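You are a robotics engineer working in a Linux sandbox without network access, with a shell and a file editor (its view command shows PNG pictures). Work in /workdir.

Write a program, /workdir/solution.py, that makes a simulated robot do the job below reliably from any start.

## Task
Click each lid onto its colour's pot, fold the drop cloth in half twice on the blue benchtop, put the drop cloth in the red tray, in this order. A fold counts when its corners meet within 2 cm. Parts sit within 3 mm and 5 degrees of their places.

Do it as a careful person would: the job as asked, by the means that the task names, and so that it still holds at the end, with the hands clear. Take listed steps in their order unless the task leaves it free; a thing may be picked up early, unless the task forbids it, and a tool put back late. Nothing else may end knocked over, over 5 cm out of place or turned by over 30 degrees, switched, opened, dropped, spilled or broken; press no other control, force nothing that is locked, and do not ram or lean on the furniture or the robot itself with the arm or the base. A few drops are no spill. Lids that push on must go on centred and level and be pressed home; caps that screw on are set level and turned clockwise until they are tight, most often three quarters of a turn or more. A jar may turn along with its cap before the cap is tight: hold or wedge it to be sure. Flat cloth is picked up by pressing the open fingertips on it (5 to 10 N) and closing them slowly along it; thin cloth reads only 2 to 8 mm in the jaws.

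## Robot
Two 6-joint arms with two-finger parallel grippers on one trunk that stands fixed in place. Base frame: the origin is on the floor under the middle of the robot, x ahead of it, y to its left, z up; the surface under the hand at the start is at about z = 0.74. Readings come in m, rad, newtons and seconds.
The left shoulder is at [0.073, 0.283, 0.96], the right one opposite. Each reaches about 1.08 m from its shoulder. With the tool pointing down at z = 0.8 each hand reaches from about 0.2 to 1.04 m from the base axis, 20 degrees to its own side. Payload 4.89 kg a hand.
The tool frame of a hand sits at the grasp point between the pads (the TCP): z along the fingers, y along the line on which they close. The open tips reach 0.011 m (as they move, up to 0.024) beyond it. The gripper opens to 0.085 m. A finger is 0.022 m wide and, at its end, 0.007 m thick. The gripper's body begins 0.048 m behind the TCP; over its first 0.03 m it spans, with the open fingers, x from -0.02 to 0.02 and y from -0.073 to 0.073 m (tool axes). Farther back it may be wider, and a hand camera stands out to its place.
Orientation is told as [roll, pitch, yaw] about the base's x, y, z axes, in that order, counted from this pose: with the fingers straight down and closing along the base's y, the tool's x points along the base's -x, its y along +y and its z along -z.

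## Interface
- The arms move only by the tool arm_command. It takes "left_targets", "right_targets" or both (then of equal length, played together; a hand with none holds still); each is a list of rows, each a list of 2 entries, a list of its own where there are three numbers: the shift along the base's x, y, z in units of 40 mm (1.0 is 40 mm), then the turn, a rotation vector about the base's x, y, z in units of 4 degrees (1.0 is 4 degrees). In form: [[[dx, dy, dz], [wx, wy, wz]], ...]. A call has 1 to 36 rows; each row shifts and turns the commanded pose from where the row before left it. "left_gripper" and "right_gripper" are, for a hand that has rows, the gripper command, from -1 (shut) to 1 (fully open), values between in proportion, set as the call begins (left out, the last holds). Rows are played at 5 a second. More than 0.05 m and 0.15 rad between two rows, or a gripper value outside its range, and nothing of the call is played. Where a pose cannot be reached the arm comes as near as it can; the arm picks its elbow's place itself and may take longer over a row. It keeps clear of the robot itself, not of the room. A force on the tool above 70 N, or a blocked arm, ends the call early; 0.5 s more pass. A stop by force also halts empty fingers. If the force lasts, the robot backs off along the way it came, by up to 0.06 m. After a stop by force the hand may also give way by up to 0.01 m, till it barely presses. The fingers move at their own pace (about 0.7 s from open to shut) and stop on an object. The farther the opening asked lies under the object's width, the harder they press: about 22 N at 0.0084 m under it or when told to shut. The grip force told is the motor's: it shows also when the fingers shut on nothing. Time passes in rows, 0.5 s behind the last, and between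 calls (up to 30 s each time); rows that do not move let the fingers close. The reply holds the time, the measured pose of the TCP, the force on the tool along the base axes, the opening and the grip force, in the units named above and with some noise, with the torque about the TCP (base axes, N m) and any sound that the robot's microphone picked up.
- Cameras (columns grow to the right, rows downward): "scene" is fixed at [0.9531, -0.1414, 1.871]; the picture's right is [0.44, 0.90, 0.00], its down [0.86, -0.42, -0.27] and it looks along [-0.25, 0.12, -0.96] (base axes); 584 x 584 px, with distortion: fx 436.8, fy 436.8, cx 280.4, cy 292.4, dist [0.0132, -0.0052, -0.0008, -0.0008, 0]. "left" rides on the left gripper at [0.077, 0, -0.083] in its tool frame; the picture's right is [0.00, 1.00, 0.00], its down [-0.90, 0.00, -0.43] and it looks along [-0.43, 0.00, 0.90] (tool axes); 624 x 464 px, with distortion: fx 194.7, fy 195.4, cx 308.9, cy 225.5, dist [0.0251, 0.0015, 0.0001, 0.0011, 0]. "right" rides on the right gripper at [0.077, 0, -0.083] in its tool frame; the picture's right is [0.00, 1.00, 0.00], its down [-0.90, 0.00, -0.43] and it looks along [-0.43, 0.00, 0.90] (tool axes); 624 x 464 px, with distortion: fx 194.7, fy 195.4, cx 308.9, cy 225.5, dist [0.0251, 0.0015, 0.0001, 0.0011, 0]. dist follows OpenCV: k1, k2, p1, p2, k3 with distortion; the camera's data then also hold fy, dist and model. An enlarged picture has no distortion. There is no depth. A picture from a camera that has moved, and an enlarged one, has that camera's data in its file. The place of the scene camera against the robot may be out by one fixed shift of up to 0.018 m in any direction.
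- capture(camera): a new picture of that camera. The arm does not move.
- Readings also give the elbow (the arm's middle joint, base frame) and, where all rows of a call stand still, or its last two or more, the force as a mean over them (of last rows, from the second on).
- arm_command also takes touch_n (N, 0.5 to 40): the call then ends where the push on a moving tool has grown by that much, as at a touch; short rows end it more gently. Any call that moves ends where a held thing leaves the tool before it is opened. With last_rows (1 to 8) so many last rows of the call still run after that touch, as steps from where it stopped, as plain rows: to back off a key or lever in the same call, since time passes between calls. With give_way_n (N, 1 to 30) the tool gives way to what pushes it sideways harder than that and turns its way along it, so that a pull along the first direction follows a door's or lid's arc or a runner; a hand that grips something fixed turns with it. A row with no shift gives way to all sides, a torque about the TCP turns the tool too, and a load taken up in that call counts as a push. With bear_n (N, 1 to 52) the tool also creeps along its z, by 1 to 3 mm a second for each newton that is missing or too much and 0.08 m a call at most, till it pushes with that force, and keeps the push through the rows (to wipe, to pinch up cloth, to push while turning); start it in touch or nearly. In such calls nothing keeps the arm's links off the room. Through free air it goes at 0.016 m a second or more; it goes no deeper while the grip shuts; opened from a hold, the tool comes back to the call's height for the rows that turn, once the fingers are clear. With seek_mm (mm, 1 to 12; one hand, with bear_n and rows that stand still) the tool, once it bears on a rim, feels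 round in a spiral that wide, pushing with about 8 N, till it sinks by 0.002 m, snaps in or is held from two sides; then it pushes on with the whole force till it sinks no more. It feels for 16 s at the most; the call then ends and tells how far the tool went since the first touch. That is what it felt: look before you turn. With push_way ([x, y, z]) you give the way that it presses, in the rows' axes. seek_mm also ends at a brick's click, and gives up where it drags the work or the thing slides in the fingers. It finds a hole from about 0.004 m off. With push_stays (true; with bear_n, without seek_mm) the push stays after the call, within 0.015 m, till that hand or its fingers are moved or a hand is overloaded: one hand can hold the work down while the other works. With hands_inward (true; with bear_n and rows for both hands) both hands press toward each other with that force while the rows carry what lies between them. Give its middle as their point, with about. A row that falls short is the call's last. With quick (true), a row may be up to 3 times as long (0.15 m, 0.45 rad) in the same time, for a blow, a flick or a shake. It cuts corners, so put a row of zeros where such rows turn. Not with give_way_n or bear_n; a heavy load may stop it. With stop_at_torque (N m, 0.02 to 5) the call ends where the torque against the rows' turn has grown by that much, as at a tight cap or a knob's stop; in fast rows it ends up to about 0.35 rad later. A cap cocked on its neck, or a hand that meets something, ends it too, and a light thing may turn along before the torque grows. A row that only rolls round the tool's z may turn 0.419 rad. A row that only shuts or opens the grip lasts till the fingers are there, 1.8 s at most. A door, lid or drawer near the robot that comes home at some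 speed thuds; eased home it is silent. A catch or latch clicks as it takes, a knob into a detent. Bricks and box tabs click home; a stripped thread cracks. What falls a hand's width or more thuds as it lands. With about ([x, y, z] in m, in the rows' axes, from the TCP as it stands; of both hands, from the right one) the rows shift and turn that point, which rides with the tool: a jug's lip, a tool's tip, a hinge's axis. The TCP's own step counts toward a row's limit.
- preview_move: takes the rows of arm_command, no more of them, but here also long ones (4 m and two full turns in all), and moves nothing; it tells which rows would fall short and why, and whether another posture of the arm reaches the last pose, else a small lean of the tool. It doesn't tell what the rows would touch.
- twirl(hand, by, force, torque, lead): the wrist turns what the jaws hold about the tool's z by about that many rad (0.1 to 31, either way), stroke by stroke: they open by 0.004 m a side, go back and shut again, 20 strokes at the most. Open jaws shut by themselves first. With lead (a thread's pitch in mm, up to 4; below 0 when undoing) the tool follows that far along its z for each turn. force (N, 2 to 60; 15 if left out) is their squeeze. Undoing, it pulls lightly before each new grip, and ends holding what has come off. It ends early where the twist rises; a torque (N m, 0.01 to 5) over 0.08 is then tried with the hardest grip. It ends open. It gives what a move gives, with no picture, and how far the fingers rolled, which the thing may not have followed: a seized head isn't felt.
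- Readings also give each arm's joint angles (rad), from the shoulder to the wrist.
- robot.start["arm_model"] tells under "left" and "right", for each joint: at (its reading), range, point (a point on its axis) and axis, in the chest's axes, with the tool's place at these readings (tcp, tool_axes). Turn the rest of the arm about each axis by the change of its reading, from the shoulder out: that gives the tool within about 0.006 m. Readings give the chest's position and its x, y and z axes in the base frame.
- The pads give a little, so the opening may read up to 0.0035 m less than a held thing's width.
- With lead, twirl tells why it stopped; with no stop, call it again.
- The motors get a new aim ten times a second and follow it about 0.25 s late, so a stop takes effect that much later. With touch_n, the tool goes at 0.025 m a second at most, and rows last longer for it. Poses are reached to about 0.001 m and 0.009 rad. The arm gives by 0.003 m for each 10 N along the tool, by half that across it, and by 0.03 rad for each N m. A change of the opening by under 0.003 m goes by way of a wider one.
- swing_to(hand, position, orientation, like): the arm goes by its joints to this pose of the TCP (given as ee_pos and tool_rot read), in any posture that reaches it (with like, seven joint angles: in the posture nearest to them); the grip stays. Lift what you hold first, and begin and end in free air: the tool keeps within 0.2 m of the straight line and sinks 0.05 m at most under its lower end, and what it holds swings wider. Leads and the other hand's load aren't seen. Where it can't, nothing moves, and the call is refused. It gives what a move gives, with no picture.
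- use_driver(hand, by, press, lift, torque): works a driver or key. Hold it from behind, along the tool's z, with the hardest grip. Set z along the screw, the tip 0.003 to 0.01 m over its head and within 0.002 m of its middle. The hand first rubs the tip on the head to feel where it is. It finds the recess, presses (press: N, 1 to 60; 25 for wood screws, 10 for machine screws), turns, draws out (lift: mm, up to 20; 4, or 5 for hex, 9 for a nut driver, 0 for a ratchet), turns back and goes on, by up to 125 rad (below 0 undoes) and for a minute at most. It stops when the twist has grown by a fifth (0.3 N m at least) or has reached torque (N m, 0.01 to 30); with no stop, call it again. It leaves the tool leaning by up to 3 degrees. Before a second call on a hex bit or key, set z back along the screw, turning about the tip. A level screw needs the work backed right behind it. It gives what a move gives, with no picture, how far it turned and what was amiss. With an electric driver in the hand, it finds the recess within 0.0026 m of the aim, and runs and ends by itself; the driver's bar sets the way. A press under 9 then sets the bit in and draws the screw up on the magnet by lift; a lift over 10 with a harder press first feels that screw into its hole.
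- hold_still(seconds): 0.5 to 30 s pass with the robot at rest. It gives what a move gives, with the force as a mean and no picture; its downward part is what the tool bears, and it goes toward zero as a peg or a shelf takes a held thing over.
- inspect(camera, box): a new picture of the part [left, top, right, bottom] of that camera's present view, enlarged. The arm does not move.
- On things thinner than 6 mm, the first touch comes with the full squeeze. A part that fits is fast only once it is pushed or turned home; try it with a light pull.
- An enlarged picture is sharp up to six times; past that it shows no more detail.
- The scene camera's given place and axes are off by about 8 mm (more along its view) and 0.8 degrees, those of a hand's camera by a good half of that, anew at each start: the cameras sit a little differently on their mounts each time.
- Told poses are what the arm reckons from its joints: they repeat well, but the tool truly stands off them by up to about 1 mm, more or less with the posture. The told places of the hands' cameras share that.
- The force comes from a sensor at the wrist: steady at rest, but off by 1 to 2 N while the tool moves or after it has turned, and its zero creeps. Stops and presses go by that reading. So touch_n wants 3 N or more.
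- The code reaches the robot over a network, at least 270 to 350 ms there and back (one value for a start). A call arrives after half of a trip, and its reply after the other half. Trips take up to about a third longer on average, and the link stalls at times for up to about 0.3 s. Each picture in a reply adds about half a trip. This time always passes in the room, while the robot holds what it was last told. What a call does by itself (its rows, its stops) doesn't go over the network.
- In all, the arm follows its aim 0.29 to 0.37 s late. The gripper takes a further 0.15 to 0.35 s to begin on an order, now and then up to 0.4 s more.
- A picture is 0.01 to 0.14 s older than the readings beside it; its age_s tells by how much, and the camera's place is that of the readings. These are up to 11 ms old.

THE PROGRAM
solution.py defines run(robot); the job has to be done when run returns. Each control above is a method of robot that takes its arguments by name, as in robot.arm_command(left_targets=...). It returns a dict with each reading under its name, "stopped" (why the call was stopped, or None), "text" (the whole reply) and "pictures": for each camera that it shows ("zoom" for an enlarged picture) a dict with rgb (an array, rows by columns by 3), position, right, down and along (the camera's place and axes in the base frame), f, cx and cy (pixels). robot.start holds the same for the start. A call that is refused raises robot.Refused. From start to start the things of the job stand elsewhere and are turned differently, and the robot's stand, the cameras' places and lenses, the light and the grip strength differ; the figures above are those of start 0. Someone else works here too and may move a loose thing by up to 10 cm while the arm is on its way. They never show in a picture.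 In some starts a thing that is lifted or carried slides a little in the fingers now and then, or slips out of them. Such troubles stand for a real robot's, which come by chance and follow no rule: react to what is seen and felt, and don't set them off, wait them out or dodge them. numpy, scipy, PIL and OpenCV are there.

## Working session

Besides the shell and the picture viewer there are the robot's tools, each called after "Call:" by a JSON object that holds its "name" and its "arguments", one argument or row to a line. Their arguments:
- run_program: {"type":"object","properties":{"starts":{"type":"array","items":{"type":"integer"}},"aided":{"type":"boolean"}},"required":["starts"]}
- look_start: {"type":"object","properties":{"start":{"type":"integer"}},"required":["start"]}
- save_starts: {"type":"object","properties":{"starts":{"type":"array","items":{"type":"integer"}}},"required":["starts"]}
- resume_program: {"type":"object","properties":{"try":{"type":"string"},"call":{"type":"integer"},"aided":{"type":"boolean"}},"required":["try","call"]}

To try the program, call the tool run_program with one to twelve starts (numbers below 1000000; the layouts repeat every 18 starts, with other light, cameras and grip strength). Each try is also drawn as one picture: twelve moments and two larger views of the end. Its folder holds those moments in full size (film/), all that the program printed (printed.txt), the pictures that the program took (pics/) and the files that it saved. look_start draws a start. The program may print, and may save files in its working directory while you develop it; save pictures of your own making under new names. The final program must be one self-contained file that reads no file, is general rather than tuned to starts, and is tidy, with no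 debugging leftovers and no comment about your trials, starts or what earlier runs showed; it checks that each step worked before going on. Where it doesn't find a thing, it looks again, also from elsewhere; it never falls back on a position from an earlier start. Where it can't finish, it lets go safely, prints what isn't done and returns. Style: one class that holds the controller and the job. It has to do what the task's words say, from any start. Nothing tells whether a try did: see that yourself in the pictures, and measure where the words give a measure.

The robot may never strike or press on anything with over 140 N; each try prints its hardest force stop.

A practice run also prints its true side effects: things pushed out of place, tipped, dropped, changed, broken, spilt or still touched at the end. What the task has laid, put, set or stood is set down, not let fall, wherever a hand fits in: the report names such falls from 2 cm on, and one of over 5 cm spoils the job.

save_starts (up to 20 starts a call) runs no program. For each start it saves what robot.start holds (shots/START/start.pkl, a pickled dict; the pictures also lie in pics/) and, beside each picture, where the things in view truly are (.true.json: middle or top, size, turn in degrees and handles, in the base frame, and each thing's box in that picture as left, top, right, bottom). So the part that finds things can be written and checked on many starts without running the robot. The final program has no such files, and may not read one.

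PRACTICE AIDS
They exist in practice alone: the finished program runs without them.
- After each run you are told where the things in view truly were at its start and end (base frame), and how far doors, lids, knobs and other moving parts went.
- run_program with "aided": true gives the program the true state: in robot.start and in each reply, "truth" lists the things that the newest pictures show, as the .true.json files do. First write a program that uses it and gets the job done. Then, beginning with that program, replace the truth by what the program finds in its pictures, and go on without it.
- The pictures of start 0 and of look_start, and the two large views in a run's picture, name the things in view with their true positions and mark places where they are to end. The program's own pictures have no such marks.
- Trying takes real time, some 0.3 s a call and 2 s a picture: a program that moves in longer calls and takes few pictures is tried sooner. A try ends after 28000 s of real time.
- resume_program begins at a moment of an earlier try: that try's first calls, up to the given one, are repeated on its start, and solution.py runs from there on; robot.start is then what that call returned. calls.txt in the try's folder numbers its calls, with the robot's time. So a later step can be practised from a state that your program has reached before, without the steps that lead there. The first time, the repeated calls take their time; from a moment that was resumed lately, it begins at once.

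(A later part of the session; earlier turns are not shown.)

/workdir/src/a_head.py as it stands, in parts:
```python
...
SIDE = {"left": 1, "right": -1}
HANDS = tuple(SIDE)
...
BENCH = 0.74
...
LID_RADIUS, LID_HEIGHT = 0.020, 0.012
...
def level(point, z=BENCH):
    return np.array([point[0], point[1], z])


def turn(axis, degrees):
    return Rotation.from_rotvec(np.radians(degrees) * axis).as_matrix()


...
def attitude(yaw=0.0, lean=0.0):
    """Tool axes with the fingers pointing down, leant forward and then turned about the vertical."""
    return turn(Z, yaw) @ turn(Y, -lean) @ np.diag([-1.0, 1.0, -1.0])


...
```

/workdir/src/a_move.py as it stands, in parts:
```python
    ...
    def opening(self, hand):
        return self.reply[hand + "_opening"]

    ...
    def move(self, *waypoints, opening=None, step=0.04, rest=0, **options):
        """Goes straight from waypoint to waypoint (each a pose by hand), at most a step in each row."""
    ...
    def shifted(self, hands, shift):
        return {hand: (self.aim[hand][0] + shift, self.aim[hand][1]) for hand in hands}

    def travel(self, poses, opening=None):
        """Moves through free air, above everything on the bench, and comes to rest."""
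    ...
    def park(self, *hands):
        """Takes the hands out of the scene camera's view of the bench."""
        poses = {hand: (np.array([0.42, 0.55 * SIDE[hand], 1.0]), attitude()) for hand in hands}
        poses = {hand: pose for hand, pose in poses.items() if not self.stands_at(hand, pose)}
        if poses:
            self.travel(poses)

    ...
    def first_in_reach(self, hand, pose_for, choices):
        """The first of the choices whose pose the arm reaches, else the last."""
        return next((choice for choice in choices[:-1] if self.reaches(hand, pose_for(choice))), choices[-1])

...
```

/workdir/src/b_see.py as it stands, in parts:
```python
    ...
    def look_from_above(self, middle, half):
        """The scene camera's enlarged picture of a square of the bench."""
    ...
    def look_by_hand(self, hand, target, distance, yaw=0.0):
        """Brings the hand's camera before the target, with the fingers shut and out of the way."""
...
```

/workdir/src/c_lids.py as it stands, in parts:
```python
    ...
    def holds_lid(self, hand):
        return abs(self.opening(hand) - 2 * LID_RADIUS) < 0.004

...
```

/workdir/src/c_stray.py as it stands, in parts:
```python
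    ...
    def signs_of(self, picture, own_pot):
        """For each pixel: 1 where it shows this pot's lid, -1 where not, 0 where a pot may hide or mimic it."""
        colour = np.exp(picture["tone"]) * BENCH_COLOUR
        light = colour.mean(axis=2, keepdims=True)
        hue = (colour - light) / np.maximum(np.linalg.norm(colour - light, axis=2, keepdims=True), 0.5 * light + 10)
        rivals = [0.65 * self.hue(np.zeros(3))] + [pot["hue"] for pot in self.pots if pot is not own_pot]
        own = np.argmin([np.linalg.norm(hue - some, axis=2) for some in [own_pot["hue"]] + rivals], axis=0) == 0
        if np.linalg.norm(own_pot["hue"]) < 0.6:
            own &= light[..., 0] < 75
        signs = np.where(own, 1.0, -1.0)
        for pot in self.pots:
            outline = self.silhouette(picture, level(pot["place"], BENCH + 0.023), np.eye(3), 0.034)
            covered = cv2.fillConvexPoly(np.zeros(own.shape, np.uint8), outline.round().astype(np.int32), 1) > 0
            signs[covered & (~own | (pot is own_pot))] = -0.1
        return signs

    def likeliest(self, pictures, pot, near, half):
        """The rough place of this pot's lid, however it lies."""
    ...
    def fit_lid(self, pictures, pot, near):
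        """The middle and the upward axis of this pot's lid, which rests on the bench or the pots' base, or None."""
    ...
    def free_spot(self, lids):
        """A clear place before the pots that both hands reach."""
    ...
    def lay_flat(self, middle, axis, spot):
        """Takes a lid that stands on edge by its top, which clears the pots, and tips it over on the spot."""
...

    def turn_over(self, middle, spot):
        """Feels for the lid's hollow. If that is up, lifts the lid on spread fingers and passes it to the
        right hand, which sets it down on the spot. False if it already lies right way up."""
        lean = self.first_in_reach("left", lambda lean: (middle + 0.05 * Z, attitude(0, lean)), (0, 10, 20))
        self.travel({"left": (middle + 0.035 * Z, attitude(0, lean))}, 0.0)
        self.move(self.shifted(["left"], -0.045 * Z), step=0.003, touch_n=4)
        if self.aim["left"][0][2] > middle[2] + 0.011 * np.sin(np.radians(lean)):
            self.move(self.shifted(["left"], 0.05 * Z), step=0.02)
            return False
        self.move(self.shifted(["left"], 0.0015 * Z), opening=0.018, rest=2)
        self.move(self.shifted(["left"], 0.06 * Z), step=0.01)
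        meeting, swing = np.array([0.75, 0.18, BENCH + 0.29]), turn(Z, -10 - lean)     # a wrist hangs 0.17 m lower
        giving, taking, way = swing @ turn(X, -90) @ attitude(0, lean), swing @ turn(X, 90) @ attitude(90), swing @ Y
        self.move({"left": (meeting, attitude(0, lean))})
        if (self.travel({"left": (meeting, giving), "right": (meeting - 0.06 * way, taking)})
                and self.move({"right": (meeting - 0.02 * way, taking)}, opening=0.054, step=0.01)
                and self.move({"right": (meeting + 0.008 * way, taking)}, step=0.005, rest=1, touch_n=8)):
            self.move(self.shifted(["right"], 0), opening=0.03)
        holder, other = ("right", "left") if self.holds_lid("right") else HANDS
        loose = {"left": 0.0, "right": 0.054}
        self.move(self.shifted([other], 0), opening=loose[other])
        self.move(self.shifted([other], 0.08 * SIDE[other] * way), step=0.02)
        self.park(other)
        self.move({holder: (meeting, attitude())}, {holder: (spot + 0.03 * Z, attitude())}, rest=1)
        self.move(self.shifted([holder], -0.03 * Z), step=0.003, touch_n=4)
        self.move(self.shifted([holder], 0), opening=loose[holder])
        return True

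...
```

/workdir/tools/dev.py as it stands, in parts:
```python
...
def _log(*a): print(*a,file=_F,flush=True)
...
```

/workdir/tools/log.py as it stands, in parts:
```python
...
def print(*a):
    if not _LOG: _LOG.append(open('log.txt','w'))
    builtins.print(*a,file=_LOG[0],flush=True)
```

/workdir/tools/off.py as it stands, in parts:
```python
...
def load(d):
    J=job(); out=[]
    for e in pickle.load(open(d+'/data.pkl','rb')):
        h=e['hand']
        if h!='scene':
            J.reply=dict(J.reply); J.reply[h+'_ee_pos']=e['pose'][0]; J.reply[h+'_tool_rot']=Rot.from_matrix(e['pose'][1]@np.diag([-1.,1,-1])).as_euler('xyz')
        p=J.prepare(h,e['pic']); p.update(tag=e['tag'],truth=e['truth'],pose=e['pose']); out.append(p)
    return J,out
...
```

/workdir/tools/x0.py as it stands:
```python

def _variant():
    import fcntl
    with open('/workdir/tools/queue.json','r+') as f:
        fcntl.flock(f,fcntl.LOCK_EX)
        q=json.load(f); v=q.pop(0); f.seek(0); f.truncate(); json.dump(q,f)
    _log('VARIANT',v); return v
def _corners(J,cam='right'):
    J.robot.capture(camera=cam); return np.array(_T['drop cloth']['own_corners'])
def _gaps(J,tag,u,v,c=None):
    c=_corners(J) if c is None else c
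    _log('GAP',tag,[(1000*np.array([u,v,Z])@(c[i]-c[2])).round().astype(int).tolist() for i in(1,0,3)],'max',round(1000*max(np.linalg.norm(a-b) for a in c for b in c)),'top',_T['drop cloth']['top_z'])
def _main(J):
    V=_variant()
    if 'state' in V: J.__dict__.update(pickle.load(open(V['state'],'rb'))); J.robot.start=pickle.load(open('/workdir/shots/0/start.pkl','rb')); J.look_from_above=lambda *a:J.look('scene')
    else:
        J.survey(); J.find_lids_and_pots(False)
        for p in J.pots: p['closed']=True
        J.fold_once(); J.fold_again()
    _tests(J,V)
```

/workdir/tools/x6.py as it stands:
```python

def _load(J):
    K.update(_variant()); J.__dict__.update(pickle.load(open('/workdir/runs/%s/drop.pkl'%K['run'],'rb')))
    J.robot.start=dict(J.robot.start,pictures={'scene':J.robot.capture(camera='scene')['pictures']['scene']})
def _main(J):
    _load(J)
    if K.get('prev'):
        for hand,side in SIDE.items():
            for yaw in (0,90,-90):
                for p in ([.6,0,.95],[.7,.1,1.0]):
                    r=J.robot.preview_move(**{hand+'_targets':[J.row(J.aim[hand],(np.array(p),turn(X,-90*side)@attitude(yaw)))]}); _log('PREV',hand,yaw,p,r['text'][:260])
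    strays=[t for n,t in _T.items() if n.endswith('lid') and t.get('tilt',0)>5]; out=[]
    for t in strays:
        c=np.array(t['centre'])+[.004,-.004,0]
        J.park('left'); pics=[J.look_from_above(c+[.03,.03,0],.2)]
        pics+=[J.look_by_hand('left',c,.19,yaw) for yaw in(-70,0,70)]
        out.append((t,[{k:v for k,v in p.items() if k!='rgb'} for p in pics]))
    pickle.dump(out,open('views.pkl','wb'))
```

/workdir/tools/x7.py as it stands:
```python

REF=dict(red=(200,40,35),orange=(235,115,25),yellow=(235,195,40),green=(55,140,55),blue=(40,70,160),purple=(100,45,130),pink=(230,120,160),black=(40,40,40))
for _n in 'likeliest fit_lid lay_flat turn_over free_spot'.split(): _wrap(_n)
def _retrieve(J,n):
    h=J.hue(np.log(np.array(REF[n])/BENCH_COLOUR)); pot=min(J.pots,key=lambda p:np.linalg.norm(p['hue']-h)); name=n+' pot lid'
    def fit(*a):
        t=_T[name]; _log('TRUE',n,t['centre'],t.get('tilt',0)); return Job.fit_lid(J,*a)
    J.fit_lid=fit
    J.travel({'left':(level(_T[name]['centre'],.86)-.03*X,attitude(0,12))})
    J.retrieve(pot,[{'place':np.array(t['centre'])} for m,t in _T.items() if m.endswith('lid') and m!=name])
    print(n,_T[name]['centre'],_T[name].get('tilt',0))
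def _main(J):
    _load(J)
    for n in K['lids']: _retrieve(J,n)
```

```bash
cd /workdir && python3 - <<'E'
p='src/c_stray.py'; s=open(p).read()
a=s.index('    def turn_over('); 
s=s[:a]+'''    def lift_by_hollow(self, middle):
        """Feels for the lid's hollow and lifts the lid on spread fingers. Returns the hand's lean, or None
        if the lid lies right way up."""
        lean = self.first_in_reach("left", lambda lean: (middle + 0.05 * Z, attitude(0, lean)), (0, 10, 20))
        self.travel({"left": (level(middle, BENCH + 0.045), attitude(0, lean))}, 0.0)
        self.move({"left": (level(middle, BENCH - 0.002), attitude(0, lean))}, step=0.003, touch_n=4)
        hollow = self.aim["left"][0][2] - 0.011 * np.sin(np.radians(lean)) < min(middle[2], BENCH + 0.0095)
        if hollow:
            self.move(self.shifted(["left"], 0.0015 * Z), opening=0.023, rest=2)
        self.move(self.shifted(["left"], 0.06 * Z), step=0.01)
        return lean if hollow else None

    def turn_over(self, lean, spot):
        """Passes the lid from the spread left fingers to the right hand, which sets it down on the spot."""
        meeting, swing = np.array([0.75, 0.18, BENCH + 0.29]), turn(Z, -10 - lean)     # a wrist hangs 0.17 m lower
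        giving, taking, way = swing @ turn(X, -90) @ attitude(0, lean), swing @ turn(X, 90) @ attitude(90), swing @ Y
        self.move({"left": (meeting, attitude(0, lean))}, step=0.025)
        if (self.travel({"left": (meeting, giving), "right": (meeting - 0.06 * way, taking)})
                and self.move({"right": (meeting - 0.02 * way, taking)}, opening=0.054, step=0.01)
                and self.move({"right": (meeting + 0.008 * way, taking)}, step=0.005, rest=1, touch_n=8)):
            self.move(self.shifted(["right"], 0), opening=0.03)
        holder, other = ("right", "left") if self.holds_lid("right") else HANDS
        loose = {"left": 0.0, "right": 0.054}
        self.move(self.shifted([other], 0), opening=loose[other])
        self.move(self.shifted([other], 0.08 * SIDE[other] * way), step=0.02)
        self.park(*HANDS)
        if not self.travel({holder: (spot + 0.03 * Z, attitude())}) and self.holds_lid(holder):
            raise RuntimeError("a lid could not be set down on the bench")
        self.move({holder: (spot, attitude())}, step=0.003, touch_n=4)
        self.move(self.shifted([holder], 0), opening=loose[holder])

    def retrieve(self, pot, others):
        """Finds the lid that has slipped out and, where need be, lays it right way up on a clear place."""
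        near, spot = self.aim["left"][0], self.free_spot(others)
        for _ in range(5):
            self.park(*HANDS)
            near = self.likeliest([self.look_from_above(near, 0.3)], pot, near, 0.3)
            found = self.fit_lid([self.look_by_hand("left", near, 0.19, yaw) for yaw in (70, 0, -70)], pot, near)
            if found is None:
                continue
            middle, axis = found
            if axis[2] < 0.7:
                self.lay_flat(middle, axis, spot)
            elif (lean := self.lift_by_hollow(middle)) is not None:
                self.turn_over(lean, spot)
            else:
                return

'''
s=s.replace('"""For each pixel: 1 where it shows this pot\'s lid, -1 where not, 0 where a pot may hide or mimic it."""','"""For each pixel: 1 where it shows this pot\'s lid, -1 where not, near 0 where a pot may hide or mimic it."""')
open(p,'w').write(s)
p='tools/x7.py'; s=open(p).read()
s=s.replace("turn_over free_spot","turn_over lift_by_hollow free_spot").replace("    J.travel({'left':(level(_T[name]","    J.park(*HANDS); J.robot.capture(camera='scene')\n    J.travel({'left':(level(_T[name]")
open(p,'w').write(s)
E
echo '[{"run":"047_start243","lids":["green","pink","blue"]}]' > tools/queue.json; ./mk tools/dev.py tools/x0.py tools/x6.py tools/x7.py
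```

```text
1138 solution.py
```

Call:
{"name": "resume_program", "arguments": {
  "try": "047_start243",
  "call": 111,
  "aided": true
}}

```text
start 243: the program ran to its end; ended at 958 s after 318 calls; force stops 0; side effects: none; picture: runs/055_start243/film.png
truly, at the start (base frame, m): red pot lid middle [0.739, 0.282, 0.746], turned 44.0 degrees; orange pot lid middle [0.662, 0.086, 0.746], turned -109.0 degrees; yellow pot lid middle [0.607, 0.192, 0.746], turned 15.0 degrees; green pot lid middle [0.834, 0.391, 0.746], turned 146.0 degrees; blue pot lid middle [0.638, 0.279, 0.746], turned -44.0 degrees; purple pot lid middle [0.764, 0.169, 0.746], turned 1.0 degrees; pink pot lid middle [0.751, 0.443, 0.746], turned 40.0 degrees; black pot lid middle [0.751, 0.08, 0.746], turned -91.0 degrees; drop cloth middle [0.82, -0.191, 0.741], its own corners [[0.651, -0.009, 0.741], [0.692, -0.404, 0.741], [0.987, -0.37, 0.741], [0.947, 0.016, 0.741]], 100% lying open; blue benchtop top [0.935, -0.15, 0.74], turned 0.0 degrees; cloth tray top [0.876, -0.541, 0.744], turned -86.0 degrees; paint pot set middle [0.865, 0.185, 0.758], turned -90.0 degrees
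truly, at the end (base frame, m): red pot lid middle [0.835, 0.275, 0.774], turned 44.0 degrees; orange pot lid middle [0.835, 0.215, 0.774], turned -108.0 degrees; yellow pot lid middle [0.607, 0.192, 0.746], turned 15.0 degrees; green pot lid middle [0.721, 0.187, 0.746], turned -89.0 degrees; blue pot lid middle [0.621, 0.065, 0.746], turned -63.0 degrees; purple pot lid middle [0.895, 0.215, 0.774], turned 1.0 degrees; pink pot lid middle [0.868, 0.246, 0.752], turned 64.0 degrees; black pot lid middle [0.895, 0.095, 0.774], turned -91.0 degrees; drop cloth middle [0.82, -0.191, 0.741], its own corners [[0.651, -0.009, 0.741], [0.692, -0.404, 0.741], [0.987, -0.37, 0.741], [0.947, 0.016, 0.741]], 100% lying open; blue benchtop top [0.935, -0.15, 0.74], turned 0.0 degrees; cloth tray top [0.876, -0.541, 0.744], turned -86.0 degrees; paint pot set middle [0.865, 0.185, 0.758], turned -90.0 degrees
green [0.72, 0.187, 0.746] 180
pink [0.867, 0.246, 0.752] 180
blue [0.621, 0.065, 0.746] 0
```

```bash
cd /workdir && cat > tools/sl.sh <<'E'
#!/bin/bash
grep -h "TRUE\|=> \(fit_lid\|lay\|turn\|lift\|free\)\|thud\|leant\|reach,\|left the tool\|Error\|touch_n\|op 0.0[012][0-9][1-9]" "$@" | sed 's/the force on the tool changed by as much as was asked.*//' | cut -c1-170
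E
chmod +x tools/sl.sh; tools/sl.sh runs/055*/log.txt
```

```text
=> free_spot [0.622, 0.0648, 0.74] 
TRUE green [0.775, 0.143, 0.746] 180
=> fit_lid [[0.7747, 0.142, 0.7462], [-0.0112, 0.0041, 0.9999]] 
18 240.3 {'touch_n': 4} l n16 [0.7752, 0.1421, 0.7664] F[0.6, -0.1, -0.7] g20 op 0.0000 stopped in row 16 (left hand): 
19 241.9  l n3 [0.775, 0.1419, 0.7678] F[-0.4, -0.4, -0.8] g0 op 0.0244 
20 244.0  l n6 [0.7752, 0.143, 0.8273] F[0.0, -0.6, -1.7] g0 op 0.0228 
=> lift_by_hollow 0 
21 247.0  l n10 [0.7502, 0.1802, 1.0534] F[-0.5, -0.4, -1.1] g0 op 0.0228 
22 252.2  l n21 [0.7544, 0.2047, 1.029] F[2.7, -1.5, 0.5] g0 op 0.0228 r n21 [0.7354, 0.0968, 1.0299] F[7.5, -5.9, -7.2] g23 op 0.0000 
24 256.5 {'touch_n': 8} r n7 [0.7472, 0.1639, 1.0304] F[-0.1, 0.7, 0.8] g0 op 0.0547 
25 258.3  r n1 [0.7472, 0.1638, 1.0304] F[0.1, 0.5, 0.9] g0 op 0.0295 
28 267.1  l n21 [0.42, 0.5498, 1.0233] F[-0.2, -0.4, -1.0] g0 op 0.0228 r n21 [0.4193, -0.5505, 1.0241] F[-6.1, 5.8, 8.1] g0 op 0.0547 
29 271.7  l n18 [0.6225, 0.0658, 0.7935] F[0.2, -0.4, -1.9] g0 op 0.0228 
30 274.9 {'touch_n': 4} l n11 [0.6223, 0.0657, 0.7644] F[-0.6, -0.5, 2.1] g0 op 0.0228 
=> turn_over None 
TRUE green [0.776, 0.142, 0.746] 180
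=> fit_lid [[0.7754, 0.1412, 0.746], [0.0005, -0.0021, 1.0]] 
45 305.4 {'touch_n': 4} l n16 [0.7756, 0.1412, 0.7633] F[-0.9, -0.3, 0.4] g24 op 0.0000 stopped in row 16 (left hand): 
46 307.0  l n3 [0.7754, 0.1414, 0.7643] F[-0.1, 0.7, -0.1] g0 op 0.0228 
47 309.4  l n7 [0.775, 0.1413, 0.8255] F[-0.2, -0.7, -0.6] g0 op 0.0228 
=> lift_by_hollow 0 
48 312.7  l n10 [0.7493, 0.1807, 1.0552] F[-0.7, 0.9, -0.4] g0 op 0.0228 
49 317.9  l n21 [0.7532, 0.2053, 1.0304] F[2.3, 0.1, 0.4] g0 op 0.0228 r n21 [0.7351, 0.0971, 1.0301] F[0.1, -0.7, -0.2] g0 op 0.0547 
51 322.4 {'touch_n': 8} r n7 [0.7471, 0.164, 1.03] F[-0.2, 0.2, 0.4] g0 op 0.0547 
52 324.2  r n1 [0.7471, 0.1639, 1.03] F[-0.2, 0.0, 0.1] g0 op 0.0295 
55 333.1  l n21 [0.4188, 0.5505, 1.0241] F[-0.3, -0.2, -1.3] g0 op 0.0228 r n21 [0.4193, -0.5501, 1.0246] F[-6.1, 5.6, 7.5] g0 op 0.0547 
56 337.9  l n18 [0.6215, 0.0661, 0.7952] F[0.4, 0.8, -0.8] g0 op 0.0228 
57 341.1 {'touch_n': 4} l n11 [0.6213, 0.0661, 0.7648] F[0.1, 0.2, 0.8] g0 op 0.0228 
=> turn_over None 
TRUE green [0.711, 0.183, 0.746] 180
=> fit_lid [[0.7096, 0.182, 0.7468], [-0.0352, 0.011, 0.9993]] 
72 371.0 {'touch_n': 4} l n16 [0.7088, 0.1825, 0.7664] F[1.2, 0.2, 0.8] g20 op 0.0000 stopped in row 16 (left hand): 
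73 372.7  l n3 [0.709, 0.1824, 0.7677] F[0.6, -0.4, -0.5] g0 op 0.0244 
74 374.9  l n6 [0.7088, 0.1822, 0.8278] F[0.1, -1.1, -0.9] g0 op 0.0228 
=> lift_by_hollow 0 
75 377.9  l n10 [0.7492, 0.1797, 1.0535] F[0.7, -0.5, -0.4] g0 op 0.0228 
76 383.1  l n21 [0.7544, 0.2041, 1.0293] F[2.8, -0.1, -0.3] g0 op 0.0228 r n21 [0.7346, 0.097, 1.0306] F[-0.2, 0.3, 0.3] g0 op 0.0547 
78 387.4 {'touch_n': 8} r n7 [0.7466, 0.1639, 1.0304] F[-0.2, -0.3, 0.2] g0 op 0.0547 
79 389.0  r n1 [0.7466, 0.1638, 1.0305] F[0.3, -0.5, 0.0] g0 op 0.0295 
82 397.6  l n21 [0.4194, 0.55, 1.024] F[0.7, 0.2, -0.6] g0 op 0.0228 r n21 [0.4192, -0.5507, 1.0243] F[-6.6, 5.8, 7.3] g0 op 0.0547 
83 402.2  l n18 [0.6218, 0.0649, 0.7941] F[0.3, -0.9, -0.7] g0 op 0.0228 
84 405.4 {'touch_n': 4} l n11 [0.6215, 0.0652, 0.7641] F[0.5, -0.1, 1.0] g0 op 0.0228 
=> turn_over None 
TRUE green [0.709, 0.182, 0.746] 180
=> fit_lid [[0.7088, 0.1816, 0.7468], [-0.0378, 0.0142, 0.9992]] 
99 435.6 {'touch_n': 4} l n16 [0.7084, 0.1815, 0.7665] F[-0.1, 0.1, 1.1] g20 op 0.0000 stopped in row 16 (left hand): 
100 437.1  l n3 [0.7085, 0.1814, 0.7682] F[-0.6, 0.1, 0.7] g0 op 0.0244 
101 439.5  l n7 [0.7082, 0.1815, 0.8281] F[-0.6, -0.1, 0.7] g0 op 0.0232 
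=> lift_by_hollow 0 
102 442.5  l n10 [0.7504, 0.1802, 1.0535] F[-0.1, 0.6, -0.4] g0 op 0.0228 
103 447.6  l n21 [0.7552, 0.2036, 1.0298] F[3.3, -0.2, 1.5] g0 op 0.0228 r n21 [0.7349, 0.0965, 1.0299] F[-0.5, 0.1, 0.1] g0 op 0.0547 
105 452.0 {'touch_n': 8} r n7 [0.7463, 0.1636, 1.0304] F[-0.3, 0.7, -0.1] g0 op 0.0547 
106 453.8  r n1 [0.7463, 0.1637, 1.0304] F[-0.4, 0.1, -0.1] g0 op 0.0295 
109 462.4  l n21 [0.4202, 0.5498, 1.0239] F[-0.1, 0.0, 0.2] g0 op 0.0228 r n21 [0.4189, -0.5507, 1.0249] F[-6.2, 6.8, 7.8] g0 op 0.0547 
110 467.0  l n18 [0.6227, 0.0651, 0.7945] F[-0.1, 0.3, 0.0] g0 op 0.0228 
111 470.2 {'touch_n': 4} l n11 [0.6224, 0.0651, 0.7644] F[0.0, -0.6, 0.5] g0 op 0.0228 
=> turn_over None 
TRUE green [0.72, 0.187, 0.746] 180
=> fit_lid [[0.7198, 0.1866, 0.746], [-0.0003, -0.0013, 1.0]] 
126 500.5 {'touch_n': 4} l n16 [0.7199, 0.1866, 0.7665] F[-0.7, 0.6, 2.7] g20 op 0.0000 stopped in row 16 (left hand): 
127 502.1  l n3 [0.7199, 0.1865, 0.768] F[-0.5, 0.4, 1.7] g0 op 0.0244 
128 504.3  l n6 [0.7194, 0.1863, 0.8278] F[-0.4, 0.6, 0.4] g0 op 0.0228 
=> lift_by_hollow 0 
129 507.3  l n10 [0.75, 0.1795, 1.0537] F[-0.9, -0.3, 0.1] g0 op 0.0228 
130 512.5  l n21 [0.754, 0.2034, 1.0295] F[3.0, 0.2, 1.7] g0 op 0.0228 r n21 [0.7343, 0.0961, 1.0304] F[0.0, 0.8, 0.2] g0 op 0.0547 
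132 516.9 {'touch_n': 8} r n7 [0.7465, 0.1635, 1.0301] F[-0.2, 0.2, 0.2] g0 op 0.0545 
133 518.7  r n1 [0.7465, 0.1634, 1.0302] F[-1.0, -0.3, 0.3] g0 op 0.0295 
136 527.4  l n21 [0.4194, 0.5491, 1.0233] F[0.3, 0.3, 1.0] g0 op 0.0228 r n21 [0.4183, -0.551, 1.0252] F[-7.8, 6.5, 7.2] g0 op 0.0547 
137 528.8  l n2 [0.4195, 0.5492, 1.0233] F[0.1, 0.1, 1.0] g0 op 0.0228 r n2 [0.4199, -0.5496, 1.0242] F[-7.3, 5.9, 7.8] g0 op 0.0545 
138 533.4  l n18 [0.622, 0.0648, 0.7935] F[-0.5, -0.3, 0.8] g0 op 0.0228 
139 536.5 {'touch_n': 4} l n11 [0.6221, 0.0652, 0.7643] F[0.3, 0.7, -0.7] g0 op 0.0228 
=> turn_over None 
=> free_spot [0.622, 0.0648, 0.74] 
TRUE pink [0.866, 0.244, 0.752] 180
=> fit_lid [[0.8665, 0.244, 0.7569], [0.5487, 0.1466, 0.8231]] 
158 577.3 {'touch_n': 4} l n16 [0.8664, 0.2448, 0.7722] F[-0.2, -0.4, 1.9] g20 op 0.0000 stopped in row 15 (left hand): 
159 578.9  l n3 [0.866, 0.2447, 0.7734] F[-1.0, 0.2, 0.4] g0 op 0.0248 
160 581.1  l n6 [0.8657, 0.2448, 0.8332] F[0.5, 0.7, 0.1] g0 op 0.0228 
=> lift_by_hollow 0 
161 584.3  l n11 [0.7491, 0.1802, 1.0546] F[0.6, 0.1, -0.2] g0 op 0.0228 
162 589.4  l n21 [0.7535, 0.2043, 1.03] F[3.0, 0.4, 0.1] g0 op 0.0228 r n21 [0.7357, 0.0975, 1.0301] F[-0.4, 0.4, 0.1] g0 op 0.0545 
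164 593.8 {'touch_n': 8} r n7 [0.7474, 0.1645, 1.0299] F[-0.3, -0.1, 0.2] g0 op 0.0545 
165 595.6  r n1 [0.7474, 0.1644, 1.0299] F[0.1, 0.3, 0.3] g0 op 0.0295 
168 604.4  l n21 [0.4188, 0.55, 1.0248] F[0.0, 0.3, 0.4] g0 op 0.0228 r n21 [0.4197, -0.5498, 1.0238] F[-6.6, 6.4, 7.5] g0 op 0.0545 
169 609.0  l n18 [0.6213, 0.0652, 0.7946] F[0.0, 0.4, -0.6] g0 op 0.0228 
170 612.2 {'touch_n': 4} l n11 [0.6214, 0.0653, 0.7652] F[-0.2, -0.2, 0.0] g0 op 0.0228 
=> turn_over None 
TRUE pink [0.867, 0.245, 0.752] 180
=> fit_lid [[0.8669, 0.245, 0.7559], [0.5186, 0.1481, 0.8421]] 
185 642.0 {'touch_n': 4} l n16 [0.8661, 0.2445, 0.7722] F[0.8, 1.2, 0.7] g20 op 0.0000 stopped in row 15 (left hand): 
186 643.6  l n3 [0.866, 0.2447, 0.7735] F[1.4, 0.9, 0.6] g0 op 0.0248 
187 645.8  l n6 [0.8658, 0.2448, 0.8332] F[1.0, -0.2, -0.9] g0 op 0.0228 
=> lift_by_hollow 0 
188 648.9  l n11 [0.7493, 0.1803, 1.0547] F[0.7, 0.8, 0.3] g0 op 0.0228 
189 654.0  l n21 [0.7541, 0.2041, 1.0299] F[3.7, 1.0, -0.2] g0 op 0.0228 r n21 [0.735, 0.0977, 1.0295] F[-0.5, -0.1, -0.3] g0 op 0.0545 
191 658.5 {'touch_n': 8} r n7 [0.7472, 0.1644, 1.0299] F[-0.6, -0.2, 0.2] g0 op 0.0545 
192 660.2  r n1 [0.7472, 0.1643, 1.0298] F[-0.6, 0.2, 0.6] g0 op 0.0295 
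195 669.3  l n21 [0.4191, 0.5494, 1.0247] F[1.3, 0.4, 0.1] g0 op 0.0228 r n21 [0.4197, -0.5498, 1.0242] F[-6.3, 5.9, 7.8] g0 op 0.0545 
196 673.9  l n18 [0.6215, 0.065, 0.7948] F[0.6, 0.8, -0.1] g0 op 0.0228 
197 677.0 {'touch_n': 4} l n11 [0.6216, 0.0653, 0.7651] F[0.1, 0.0, 1.1] g0 op 0.0228 
=> turn_over None 
TRUE pink [0.866, 0.245, 0.752] 180
=> fit_lid [[0.8666, 0.2452, 0.7564], [0.533, 0.141, 0.8343]] 
212 706.9 {'touch_n': 4} l n16 [0.8657, 0.245, 0.7723] F[-0.3, -0.7, 0.2] g20 op 0.0000 stopped in row 15 (left hand): 
213 708.5  l n3 [0.8657, 0.2449, 0.7732] F[-0.9, -0.7, 0.1] g0 op 0.0248 
214 710.6  l n6 [0.8655, 0.245, 0.8331] F[-0.7, -1.0, -0.6] g0 op 0.0228 
=> lift_by_hollow 0 
215 713.8  l n11 [0.7507, 0.1803, 1.0534] F[-0.3, 0.1, -0.4] g0 op 0.0228 
216 718.9  l n21 [0.7547, 0.2045, 1.029] F[2.6, -0.8, 0.0] g0 op 0.0228 r n21 [0.7353, 0.0981, 1.0294] F[-0.3, -0.2, 0.5] g0 op 0.0545 
218 723.2 {'touch_n': 8} r n7 [0.7469, 0.1644, 1.0298] F[0.4, 0.0, -0.1] g0 op 0.0545 
222 734.0  l n21 [0.4204, 0.5503, 1.0231] F[-0.7, -1.0, 0.1] g0 op 0.0228 r n21 [0.4199, -0.5495, 1.0238] F[-6.1, 5.9, 7.1] g0 op 0.0545 
223 738.6  l n18 [0.6227, 0.0652, 0.7938] F[-0.7, -0.5, -1.2] g0 op 0.0228 
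224 741.7 {'touch_n': 4} l n11 [0.6229, 0.0653, 0.7644] F[0.4, -0.7, 1.1] g0 op 0.0228 
=> turn_over None 
TRUE pink [0.866, 0.246, 0.752] 180
=> fit_lid [[0.8664, 0.2454, 0.7569], [0.5475, 0.1402, 0.825]] 
239 771.6 {'touch_n': 4} l n16 [0.8659, 0.2449, 0.772] F[-0.4, 0.5, 1.8] g20 op 0.0000 stopped in row 15 (left hand): 
240 773.3  l n3 [0.866, 0.2452, 0.7735] F[-1.5, 0.7, 1.0] g0 op 0.0244 
241 775.5  l n6 [0.8658, 0.2451, 0.8328] F[-0.4, 0.3, 0.7] g0 op 0.0228 
=> lift_by_hollow 0 
242 778.6  l n11 [0.7504, 0.1802, 1.0541] F[-0.4, 0.5, 0.2] g0 op 0.0228 
243 783.8  l n21 [0.7552, 0.2049, 1.0301] F[2.0, 0.2, 1.5] g0 op 0.0228 r n21 [0.7348, 0.0978, 1.0299] F[0.1, -0.5, 0.2] g0 op 0.0545 
245 788.2 {'touch_n': 8} r n7 [0.7463, 0.164, 1.0296] F[-0.1, -0.1, -0.1] g0 op 0.0545 
249 798.7  l n21 [0.4202, 0.5506, 1.0242] F[-0.3, 0.4, 1.1] g0 op 0.0228 r n21 [0.4191, -0.5498, 1.0235] F[-6.2, 6.2, 7.4] g0 op 0.0545 
250 803.3  l n18 [0.6227, 0.0649, 0.7948] F[-0.7, 0.8, 0.4] g0 op 0.0228 
251 806.4 {'touch_n': 4} l n11 [0.6231, 0.0657, 0.7652] F[-0.4, -0.6, 0.2] g0 op 0.0228 
=> turn_over None 
TRUE pink [0.867, 0.246, 0.752] 180
=> fit_lid [[0.8668, 0.2456, 0.7561], [0.5199, 0.136, 0.8434]] 
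266 836.7 {'touch_n': 4} l n16 [0.8672, 0.2459, 0.772] F[-0.5, -0.4, 2.1] g20 op 0.0000 stopped in row 16 (left hand): 
267 838.3  l n3 [0.8673, 0.2457, 0.7737] F[0.6, 0.6, 1.0] g0 op 0.0244 
268 840.5  l n6 [0.8673, 0.2458, 0.8334] F[-0.1, 0.6, -0.1] g0 op 0.0228 
=> lift_by_hollow 0 
269 843.7  l n11 [0.7496, 0.1804, 1.0541] F[-0.2, -0.3, -0.6] g0 op 0.0228 
270 848.9  l n21 [0.754, 0.2036, 1.0296] F[2.3, -0.1, 0.4] g0 op 0.0228 r n21 [0.7344, 0.0971, 1.03] F[0.0, -0.1, -0.1] g0 op 0.0545 
272 853.3 {'touch_n': 8} r n7 [0.7463, 0.1643, 1.0298] F[0.1, 0.0, 0.0] g0 op 0.0545 
276 863.9  l n21 [0.4196, 0.5495, 1.0241] F[0.1, 0.4, -0.8] g0 op 0.0228 r n21 [0.4189, -0.5492, 1.0236] F[-6.2, 6.6, 7.4] g0 op 0.0545 
277 868.5  l n18 [0.6218, 0.0649, 0.7945] F[0.3, -0.1, 0.4] g0 op 0.0228 
278 871.7 {'touch_n': 4} l n11 [0.6219, 0.065, 0.7646] F[0.4, 0.0, -0.8] g0 op 0.0228 
=> turn_over None 
=> free_spot [0.622, 0.0648, 0.74] 
TRUE blue [0.874, 0.183, 0.766] 90
=> fit_lid [[0.8752, 0.1802, 0.7661], [0.1836, 0.9829, 0.016]] 
296 910.4 {'touch_n': 5} l n7 [0.8742, 0.1795, 0.8059] F[-1.5, 0.0, -0.8] g0 op 0.0340 
301 922.6 {'touch_n': 4} l n5 [0.6216, 0.0801, 0.7917] F[-0.3, 0.4, 0.4] g22 op 0.0120 stopped in row 5 (left hand): 
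302 924.2  l n1 [0.6216, 0.0801, 0.7917] F[-0.1, 0.1, -0.1] g0 op 0.0265 
303 926.8  l n8 [0.6208, 0.0998, 0.8416] F[0.5, 0.3, -0.2] g0 op 0.0265 
=> lay_flat None 
304 931.2  l n17 [0.4193, 0.5493, 1.024] F[-0.7, 0.3, -1.0] g0 op 0.0265 
TRUE blue [0.621, 0.065, 0.746] 0
=> fit_lid [[0.6193, 0.0645, 0.746], [-0.0016, 0.0015, 1.0]] 
317 955.1 {'touch_n': 4} l n16 [0.6186, 0.0641, 0.7755] F[0.1, 1.1, 0.8] g20 op 0.0000 stopped in row 14 (left hand): 
=> lift_by_hollow None 
```

```bash
cd /workdir && python3 - <<'E'
p='src/c_stray.py'; s=open(p).read()
a=s.index('    def lift_by_hollow('); 
s=s[:a]+'''    def move_by_hollow(self, middle, spot):
        """Feels for the lid's hollow and takes the lid to the spot on spread fingers. False if it is right way up."""
        hand = "left"
        lean = self.first_in_reach(hand, lambda lean: (middle + 0.05 * Z, attitude(0, lean)), (0, 10, 20))
        heel = 0.011 * np.sin(np.radians(lean))

        def at(place, height):
            return {hand: (level(place, BENCH + heel + height), attitude(0, lean))}

        self.travel(at(middle, 0.045), 0.0)
        self.move(at(middle, -0.002), step=0.003, touch_n=4)
        if self.aim[hand][0][2] - heel > min(middle[2], BENCH + 0.0095):
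            self.move(at(middle, 0.06), step=0.02)
            return False
        self.move(self.shifted([hand], 0.0015 * Z), opening=0.0165, rest=2)
        self.move(at(middle, 0.047), at(spot, 0.047), at(spot, 0.015), step=0.01, rest=1)
        self.move(at(spot, 0.002), step=0.003, touch_n=4)
        self.move(self.shifted([hand], 0), opening=0.004)
        return True

    def turn_over(self, place):
        """Rolls an upturned lid over in two quarter turns. Between them it stands on edge within the open fingers."""
        hand, flat, on_edge = "left", LID_HEIGHT / 2, LID_RADIUS

        def at(roll, turned, height):
            """The pose that holds the level lid by the fingers' lower corners, turned about the lid's middle."""
            axes = turn(X, roll) @ attitude(90)
            tip = axes @ [-0.011 * np.sign(roll), 0, 0.001] - 0.005 * Z
            return {hand: (level(place, BENCH + height) + turn(X, turned) @ tip, turn(X, turned) @ axes)}

        if not (self.travel(at(-55, 0, 0.03), 0.054) and self.move(at(-55, 0, flat), step=0.005, touch_n=8)):
            return
        for roll, turned, before, after in ((-55, 0, flat, on_edge), (35, -90, on_edge, flat)):
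            self.move(at(roll, turned, before), rest=1)
            self.move(at(roll, turned, before), opening=0.03)
            if self.holds_lid(hand):
                self.move(at(roll, turned, 0.028), at(roll, turned + 90, 0.028), step=0.01, rest=2)
                self.move(at(roll, turned + 90, after), step=0.003, touch_n=4)
            self.move(self.shifted([hand], 0), opening=0.05)

    def retrieve(self, pot, others):
        """Finds the lid that has slipped out and, where need be, lays it right way up on a clear place."""
        near, spot = self.aim["left"][0], self.free_spot(others)
        for _ in range(6):
            self.park(*HANDS)
            near = self.likeliest([self.look_from_above(near, 0.3)], pot, near, 0.3)
            found = self.fit_lid([self.look_by_hand("left", near, 0.19, yaw) for yaw in (70, 0, -70)], pot, near)
            if found is None:
                continue
            middle, axis = found
            if axis[2] < 0.7:
                self.lay_flat(middle, axis, spot)
            elif self.move_by_hollow(middle, spot):
                self.turn_over(spot)
            else:
                return

'''
open(p,'w').write(s)
p='tools/x7.py'; s=open(p).read()
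s=s.replace("lift_by_hollow","move_by_hollow")
open(p,'w').write(s)
E
cat > tools/sl.sh <<'E'
#!/bin/bash
grep -h "TRUE\|=> \(fit_lid\|lay\|turn\|move_by\|free\)\|thud\|leant\|reach,\|left the tool\|Error" "$@" | sed 's/the force on the tool changed by as much as was asked.*//' | cut -c1-170
E
echo '[{"run":"047_start243","lids":["green","pink"]}]' > tools/queue.json; ./mk tools/dev.py tools/x0.py tools/x6.py tools/x7.py
python3 - <<'E'
import json,glob
for s in range(18):
    try: T=json.load(open(glob.glob(f'/workdir/shots/{s}/pics/*scene*.true.json')[0]))
    except Exception as e: print(s,e); continue
    T={t['name']:t for t in (T if isinstance(T,list) else T.get('things'))}
    p=T['paint pot set']; print(s,p['centre'],p.get('yaw'),'front',round(T['blue benchtop']['top'][0]-.35,3),end=' | ')
E
```

```text
1147 solution.py
0 [0.865, 0.285, 0.758] -90.0 front 0.585 | 1 [0.865, 0.285, 0.758] -90.0 front 0.585 | 2 [0.865, 0.185, 0.758] -90.0 front 0.585 | Traceback (most recent call last):
  File "<stdin>", line 6, in <module>
KeyError: 'paint pot set'
```

Call:
{"name": "resume_program", "arguments": {
  "try": "047_start243",
  "call": 111,
  "aided": true
}}

```text
start 243: the program ran to its end; ended at 741 s after 239 calls; force stops 0; side effects: none; picture: runs/056_start243/film.png
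truly, at the start (base frame, m): red pot lid middle [0.739, 0.282, 0.746], turned 44.0 degrees; orange pot lid middle [0.662, 0.086, 0.746], turned -109.0 degrees; yellow pot lid middle [0.607, 0.192, 0.746], turned 15.0 degrees; green pot lid middle [0.834, 0.391, 0.746], turned 146.0 degrees; blue pot lid middle [0.638, 0.279, 0.746], turned -44.0 degrees; purple pot lid middle [0.764, 0.169, 0.746], turned 1.0 degrees; pink pot lid middle [0.751, 0.443, 0.746], turned 40.0 degrees; black pot lid middle [0.751, 0.08, 0.746], turned -91.0 degrees; drop cloth middle [0.82, -0.191, 0.741], its own corners [[0.651, -0.009, 0.741], [0.692, -0.404, 0.741], [0.987, -0.37, 0.741], [0.947, 0.016, 0.741]], 100% lying open; blue benchtop top [0.935, -0.15, 0.74], turned 0.0 degrees; cloth tray top [0.876, -0.541, 0.744], turned -86.0 degrees; paint pot set middle [0.865, 0.185, 0.758], turned -90.0 degrees
truly, at the end (base frame, m): red pot lid middle [0.835, 0.275, 0.774], turned 44.0 degrees; orange pot lid middle [0.835, 0.215, 0.774], turned -108.0 degrees; green pot lid middle [0.622, 0.064, 0.746], turned 81.0 degrees; blue pot lid middle [0.874, 0.183, 0.766], turned 0.0 degrees; purple pot lid middle [0.895, 0.215, 0.774], turned 1.0 degrees; pink pot lid middle [0.693, 0.065, 0.746], turned -67.0 degrees; black pot lid middle [0.895, 0.095, 0.774], turned -91.0 degrees; drop cloth middle [0.82, -0.191, 0.741], its own corners [[0.651, -0.009, 0.741], [0.692, -0.404, 0.741], [0.987, -0.37, 0.741], [0.947, 0.016, 0.741]], 100% lying open; blue benchtop top [0.935, -0.15, 0.74], turned 0.0 degrees; cloth tray top [0.876, -0.541, 0.744], turned -86.0 degrees; paint pot set middle [0.865, 0.185, 0.758], turned -90.0 degrees
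green [0.708, 0.182, 0.746] 180
pink [0.693, 0.065, 0.746] 0
```

```bash
cd /workdir && tools/sl.sh runs/056*/log.txt | head -50; awk '$1>=17 && $1<=36' runs/056*/log.txt | cut -c1-150 | head -24
```

```text
=> free_spot [0.622, 0.0648, 0.74] 
TRUE green [0.775, 0.143, 0.746] 180
=> fit_lid [[0.7747, 0.1419, 0.746], [-0.0001, -0.0001, 1.0]] 
=> move_by_hollow True 
=> turn_over None 
TRUE green [0.775, 0.143, 0.746] 180
=> fit_lid [[0.7748, 0.1422, 0.746], [0.0005, 0.0001, 1.0]] 
=> move_by_hollow True 
=> turn_over None 
TRUE green [0.71, 0.184, 0.746] 180
=> fit_lid [[0.7094, 0.183, 0.7464], [-0.0167, 0.001, 0.9999]] 
=> move_by_hollow True 
=> turn_over None 
TRUE green [0.71, 0.184, 0.746] 180
=> fit_lid [[0.709, 0.183, 0.7462], [-0.0091, 0.0012, 1.0]] 
=> move_by_hollow True 
=> turn_over None 
TRUE green [0.71, 0.183, 0.746] 180
=> fit_lid [[0.7089, 0.1819, 0.7468], [-0.0367, 0.0177, 0.9992]] 
=> move_by_hollow True 
=> turn_over None 
TRUE green [0.708, 0.182, 0.746] 180
=> fit_lid [[0.7077, 0.1815, 0.7469], [-0.039, 0.0201, 0.999]] 
=> move_by_hollow True 
=> turn_over None 
=> free_spot [0.692, 0.0648, 0.74] 
TRUE pink [0.866, 0.244, 0.752] 180
=> fit_lid [[0.8662, 0.2436, 0.7579], [0.5287, 0.1558, 0.8344]] 
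=> move_by_hollow True 
=> turn_over None 
TRUE pink [0.867, 0.245, 0.752] 180
=> fit_lid [[0.8669, 0.2447, 0.757], [0.5419, 0.1498, 0.827]] 
=> move_by_hollow True 
=> turn_over None 
TRUE pink [0.693, 0.065, 0.746] 0
=> fit_lid [[0.6922, 0.0639, 0.746], [0.0007, 0.0009, 1.0]] 
=> move_by_hollow False 
17 236.1  l n13 [0.775, 0.1425, 0.8092] F[1.1, 1.0, 0.4] g22 op 0.0000 
18 240.4 {'touch_n': 4} l n16 [0.7749, 0.1422, 0.7664] F[0.7, 0.4, -0.4] g20 op 0.0000 stopped in row 16 (left hand): the force on the tool changed by
19 242.0  l n3 [0.7748, 0.142, 0.7677] F[-0.4, -0.2, -1.2] g0 op 0.0153 
20 248.5  l n28 [0.6221, 0.0649, 0.7791] F[0.0, -0.2, -0.1] g0 op 0.0164 
21 250.5 {'touch_n': 4} l n5 [0.6223, 0.0644, 0.7659] F[0.9, 0.8, -0.1] g0 op 0.0164 
22 252.1  l n1 [0.6223, 0.0644, 0.7659] F[0.8, 0.7, 0.0] g0 op 0.0043 
23 256.6  l n18 [0.6218, 0.077, 0.7875] F[2.7, 2.9, 1.4] g0 op 0.0540 
24 258.6 {'touch_n': 8} l n5 [0.6219, 0.077, 0.7631] F[-0.2, -0.3, -0.1] g0 op 0.0540 
25 259.9  l n2 [0.6219, 0.077, 0.7631] F[0.0, -0.2, -0.1] g0 op 0.0540 
26 261.7  l n1 [0.6218, 0.077, 0.7631] F[0.3, 0.0, -0.3] g0 op 0.0300 
27 263.2  l n1 [0.6218, 0.077, 0.7631] F[0.1, -0.2, -0.3] g0 op 0.0500 
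28 264.7  l n2 [0.622, 0.0848, 0.7642] F[0.6, 0.9, -0.9] g0 op 0.0500 
29 266.3  l n1 [0.622, 0.0848, 0.7642] F[0.2, 0.7, -0.9] g0 op 0.0300 
30 268.1  l n1 [0.622, 0.0848, 0.7642] F[-0.1, 0.4, -0.5] g0 op 0.0500 
31 272.7  l n18 [0.4202, 0.5497, 1.0249] F[-1.2, -2.7, -1.4] g0 op 0.0500 
32 inspect scene 
34 278.7  l n17 [0.7809, 0.1647, 0.8534] F[-3.9, -2.2, 0.1] g23 op 0.0000 
35 inspect left 
```

```bash
cd /workdir && cat > tools/x8.py <<'E'

def _main(J):
    _load(J); name=K['lid']+' pot lid'; h='left'
    def true():
        J.robot.capture(camera='left'); return np.array(_T[name]['centre'])
    def at(p,z): return {h:(level(p,BENCH+z),attitude())}
    J.park(h); J.robot.capture(camera='scene'); c=np.array(_T[name]['centre'])
    for op,rise,off in K['trials']:
        for _ in range(2): J.travel(at(c,.045),0.); c=true()
        p=c+[off[0]/1000,off[1]/1000,0]
        J.move(at(p,.02),rest=1); J.move(at(p,-.002),step=.003,touch_n=4); z0=J.aim[h][0][2]
        J.move(J.shifted([h],rise*Z),opening=op,rest=2); o=[J.opening(h)]
        J.move(J.shifted([h],0),rest=3); o.append(J.opening(h))
        J.move(at(p,.018),step=.01,rest=1); o.append(J.opening(h)); a=true()
        J.move(at(p-.04*X,.018),at(p,.018),step=.01,rest=20); o.append(J.opening(h)); b=true()
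        J.move(at(p,.003),step=.005); J.move(J.shifted([h],0),opening=.004)
        _log('TRIAL',op,rise,off,round(z0,4),o,a[2],b[2])
E
python3 - <<'E'
import json
T=[[op,0.0015,off] for op in(.017,.018,.019,.020,.022,.026,.032) for off in([0,0],[1,1])]
json.dump([{"run":"047_start243","lid":"green","trials":T}],open('/workdir/tools/queue.json','w'))
E
./mk tools/dev.py tools/x0.py tools/x6.py tools/x8.py
```

```text
1149 solution.py
```

Call:
{"name": "resume_program", "arguments": {
  "try": "047_start243",
  "call": 111,
  "aided": true
}}

```text
start 243: the program ran to its end; ended at 576 s after 204 calls; force stops 0; side effects: pots lid green is still touched; picture: runs/057_start243/film.png
truly, at the start (base frame, m): red pot lid middle [0.739, 0.282, 0.746], turned 44.0 degrees; orange pot lid middle [0.662, 0.086, 0.746], turned -109.0 degrees; yellow pot lid middle [0.607, 0.192, 0.746], turned 15.0 degrees; green pot lid middle [0.834, 0.391, 0.746], turned 146.0 degrees; blue pot lid middle [0.638, 0.279, 0.746], turned -44.0 degrees; purple pot lid middle [0.764, 0.169, 0.746], turned 1.0 degrees; pink pot lid middle [0.751, 0.443, 0.746], turned 40.0 degrees; black pot lid middle [0.751, 0.08, 0.746], turned -91.0 degrees; drop cloth middle [0.82, -0.191, 0.741], its own corners [[0.651, -0.009, 0.741], [0.692, -0.404, 0.741], [0.987, -0.37, 0.741], [0.947, 0.016, 0.741]], 100% lying open; blue benchtop top [0.935, -0.15, 0.74], turned 0.0 degrees; cloth tray top [0.876, -0.541, 0.744], turned -86.0 degrees; paint pot set middle [0.865, 0.185, 0.758], turned -90.0 degrees
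truly, at the end (base frame, m): red pot lid middle [0.836, 0.274, 0.774], turned 44.0 degrees; orange pot lid middle [0.836, 0.214, 0.774], turned -108.0 degrees; yellow pot lid middle [0.607, 0.192, 0.746], turned 15.0 degrees; green pot lid middle [0.789, 0.154, 0.746], turned -90.0 degrees; blue pot lid middle [0.875, 0.183, 0.766], turned 1.0 degrees; purple pot lid middle [0.896, 0.215, 0.774], turned 2.0 degrees; pink pot lid middle [0.868, 0.244, 0.752], turned 72.0 degrees; black pot lid middle [0.898, 0.095, 0.774], turned -91.0 degrees; drop cloth middle [0.82, -0.191, 0.741], its own corners [[0.651, -0.009, 0.741], [0.692, -0.404, 0.741], [0.987, -0.37, 0.741], [0.947, 0.016, 0.741]], 100% lying open; blue benchtop top [0.935, -0.15, 0.74], turned 0.0 degrees; cloth tray top [0.876, -0.541, 0.744], turned -86.0 degrees; paint pot set middle [0.867, 0.185, 0.758], turned -89.0 degrees
```

```bash
cd /workdir && grep "TRIAL\|Error" runs/057*/log.txt
```

```text
TRIAL 0.017 0.0015 [0, 0] 0.7421 [0.0176, 0.0176, 0.0176, 0.0176] 0.76 0.76
TRIAL 0.017 0.0015 [1, 1] 0.7421 [0.0176, 0.0176, 0.0176, 0.0176] 0.761 0.76
TRIAL 0.018 0.0015 [0, 0] 0.742 [0.0188, 0.0188, 0.0188, 0.0188] 0.76 0.761
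TRIAL 0.018 0.0015 [1, 1] 0.7421 [0.0188, 0.0188, 0.0188, 0.0188] 0.76 0.76
TRIAL 0.019 0.0015 [0, 0] 0.742 [0.02, 0.02, 0.02, 0.02] 0.76 0.76
TRIAL 0.019 0.0015 [1, 1] 0.7418 [0.02, 0.02, 0.02, 0.02] 0.76 0.76
TRIAL 0.02 0.0015 [0, 0] 0.7422 [0.0211, 0.0211, 0.0209, 0.0209] 0.76 0.76
TRIAL 0.02 0.0015 [1, 1] 0.7422 [0.0211, 0.0211, 0.0209, 0.0209] 0.759 0.76
TRIAL 0.022 0.0015 [0, 0] 0.7421 [0.0237, 0.0237, 0.022, 0.022] 0.746 0.746
TRIAL 0.022 0.0015 [1, 1] 0.7421 [0.0232, 0.0232, 0.0228, 0.0228] 0.756 0.756
TRIAL 0.026 0.0015 [0, 0] 0.7421 [0.028, 0.028, 0.0276, 0.0276] 0.758 0.758
TRIAL 0.026 0.0015 [1, 1] 0.742 [0.028, 0.028, 0.0276, 0.0276] 0.758 0.759
TRIAL 0.032 0.0015 [0, 0] 0.7419 [0.0344, 0.0344, 0.034, 0.034] 0.76 0.76
TRIAL 0.032 0.0015 [1, 1] 0.742 [0.0344, 0.0344, 0.034, 0.034] 0.76 0.76
```

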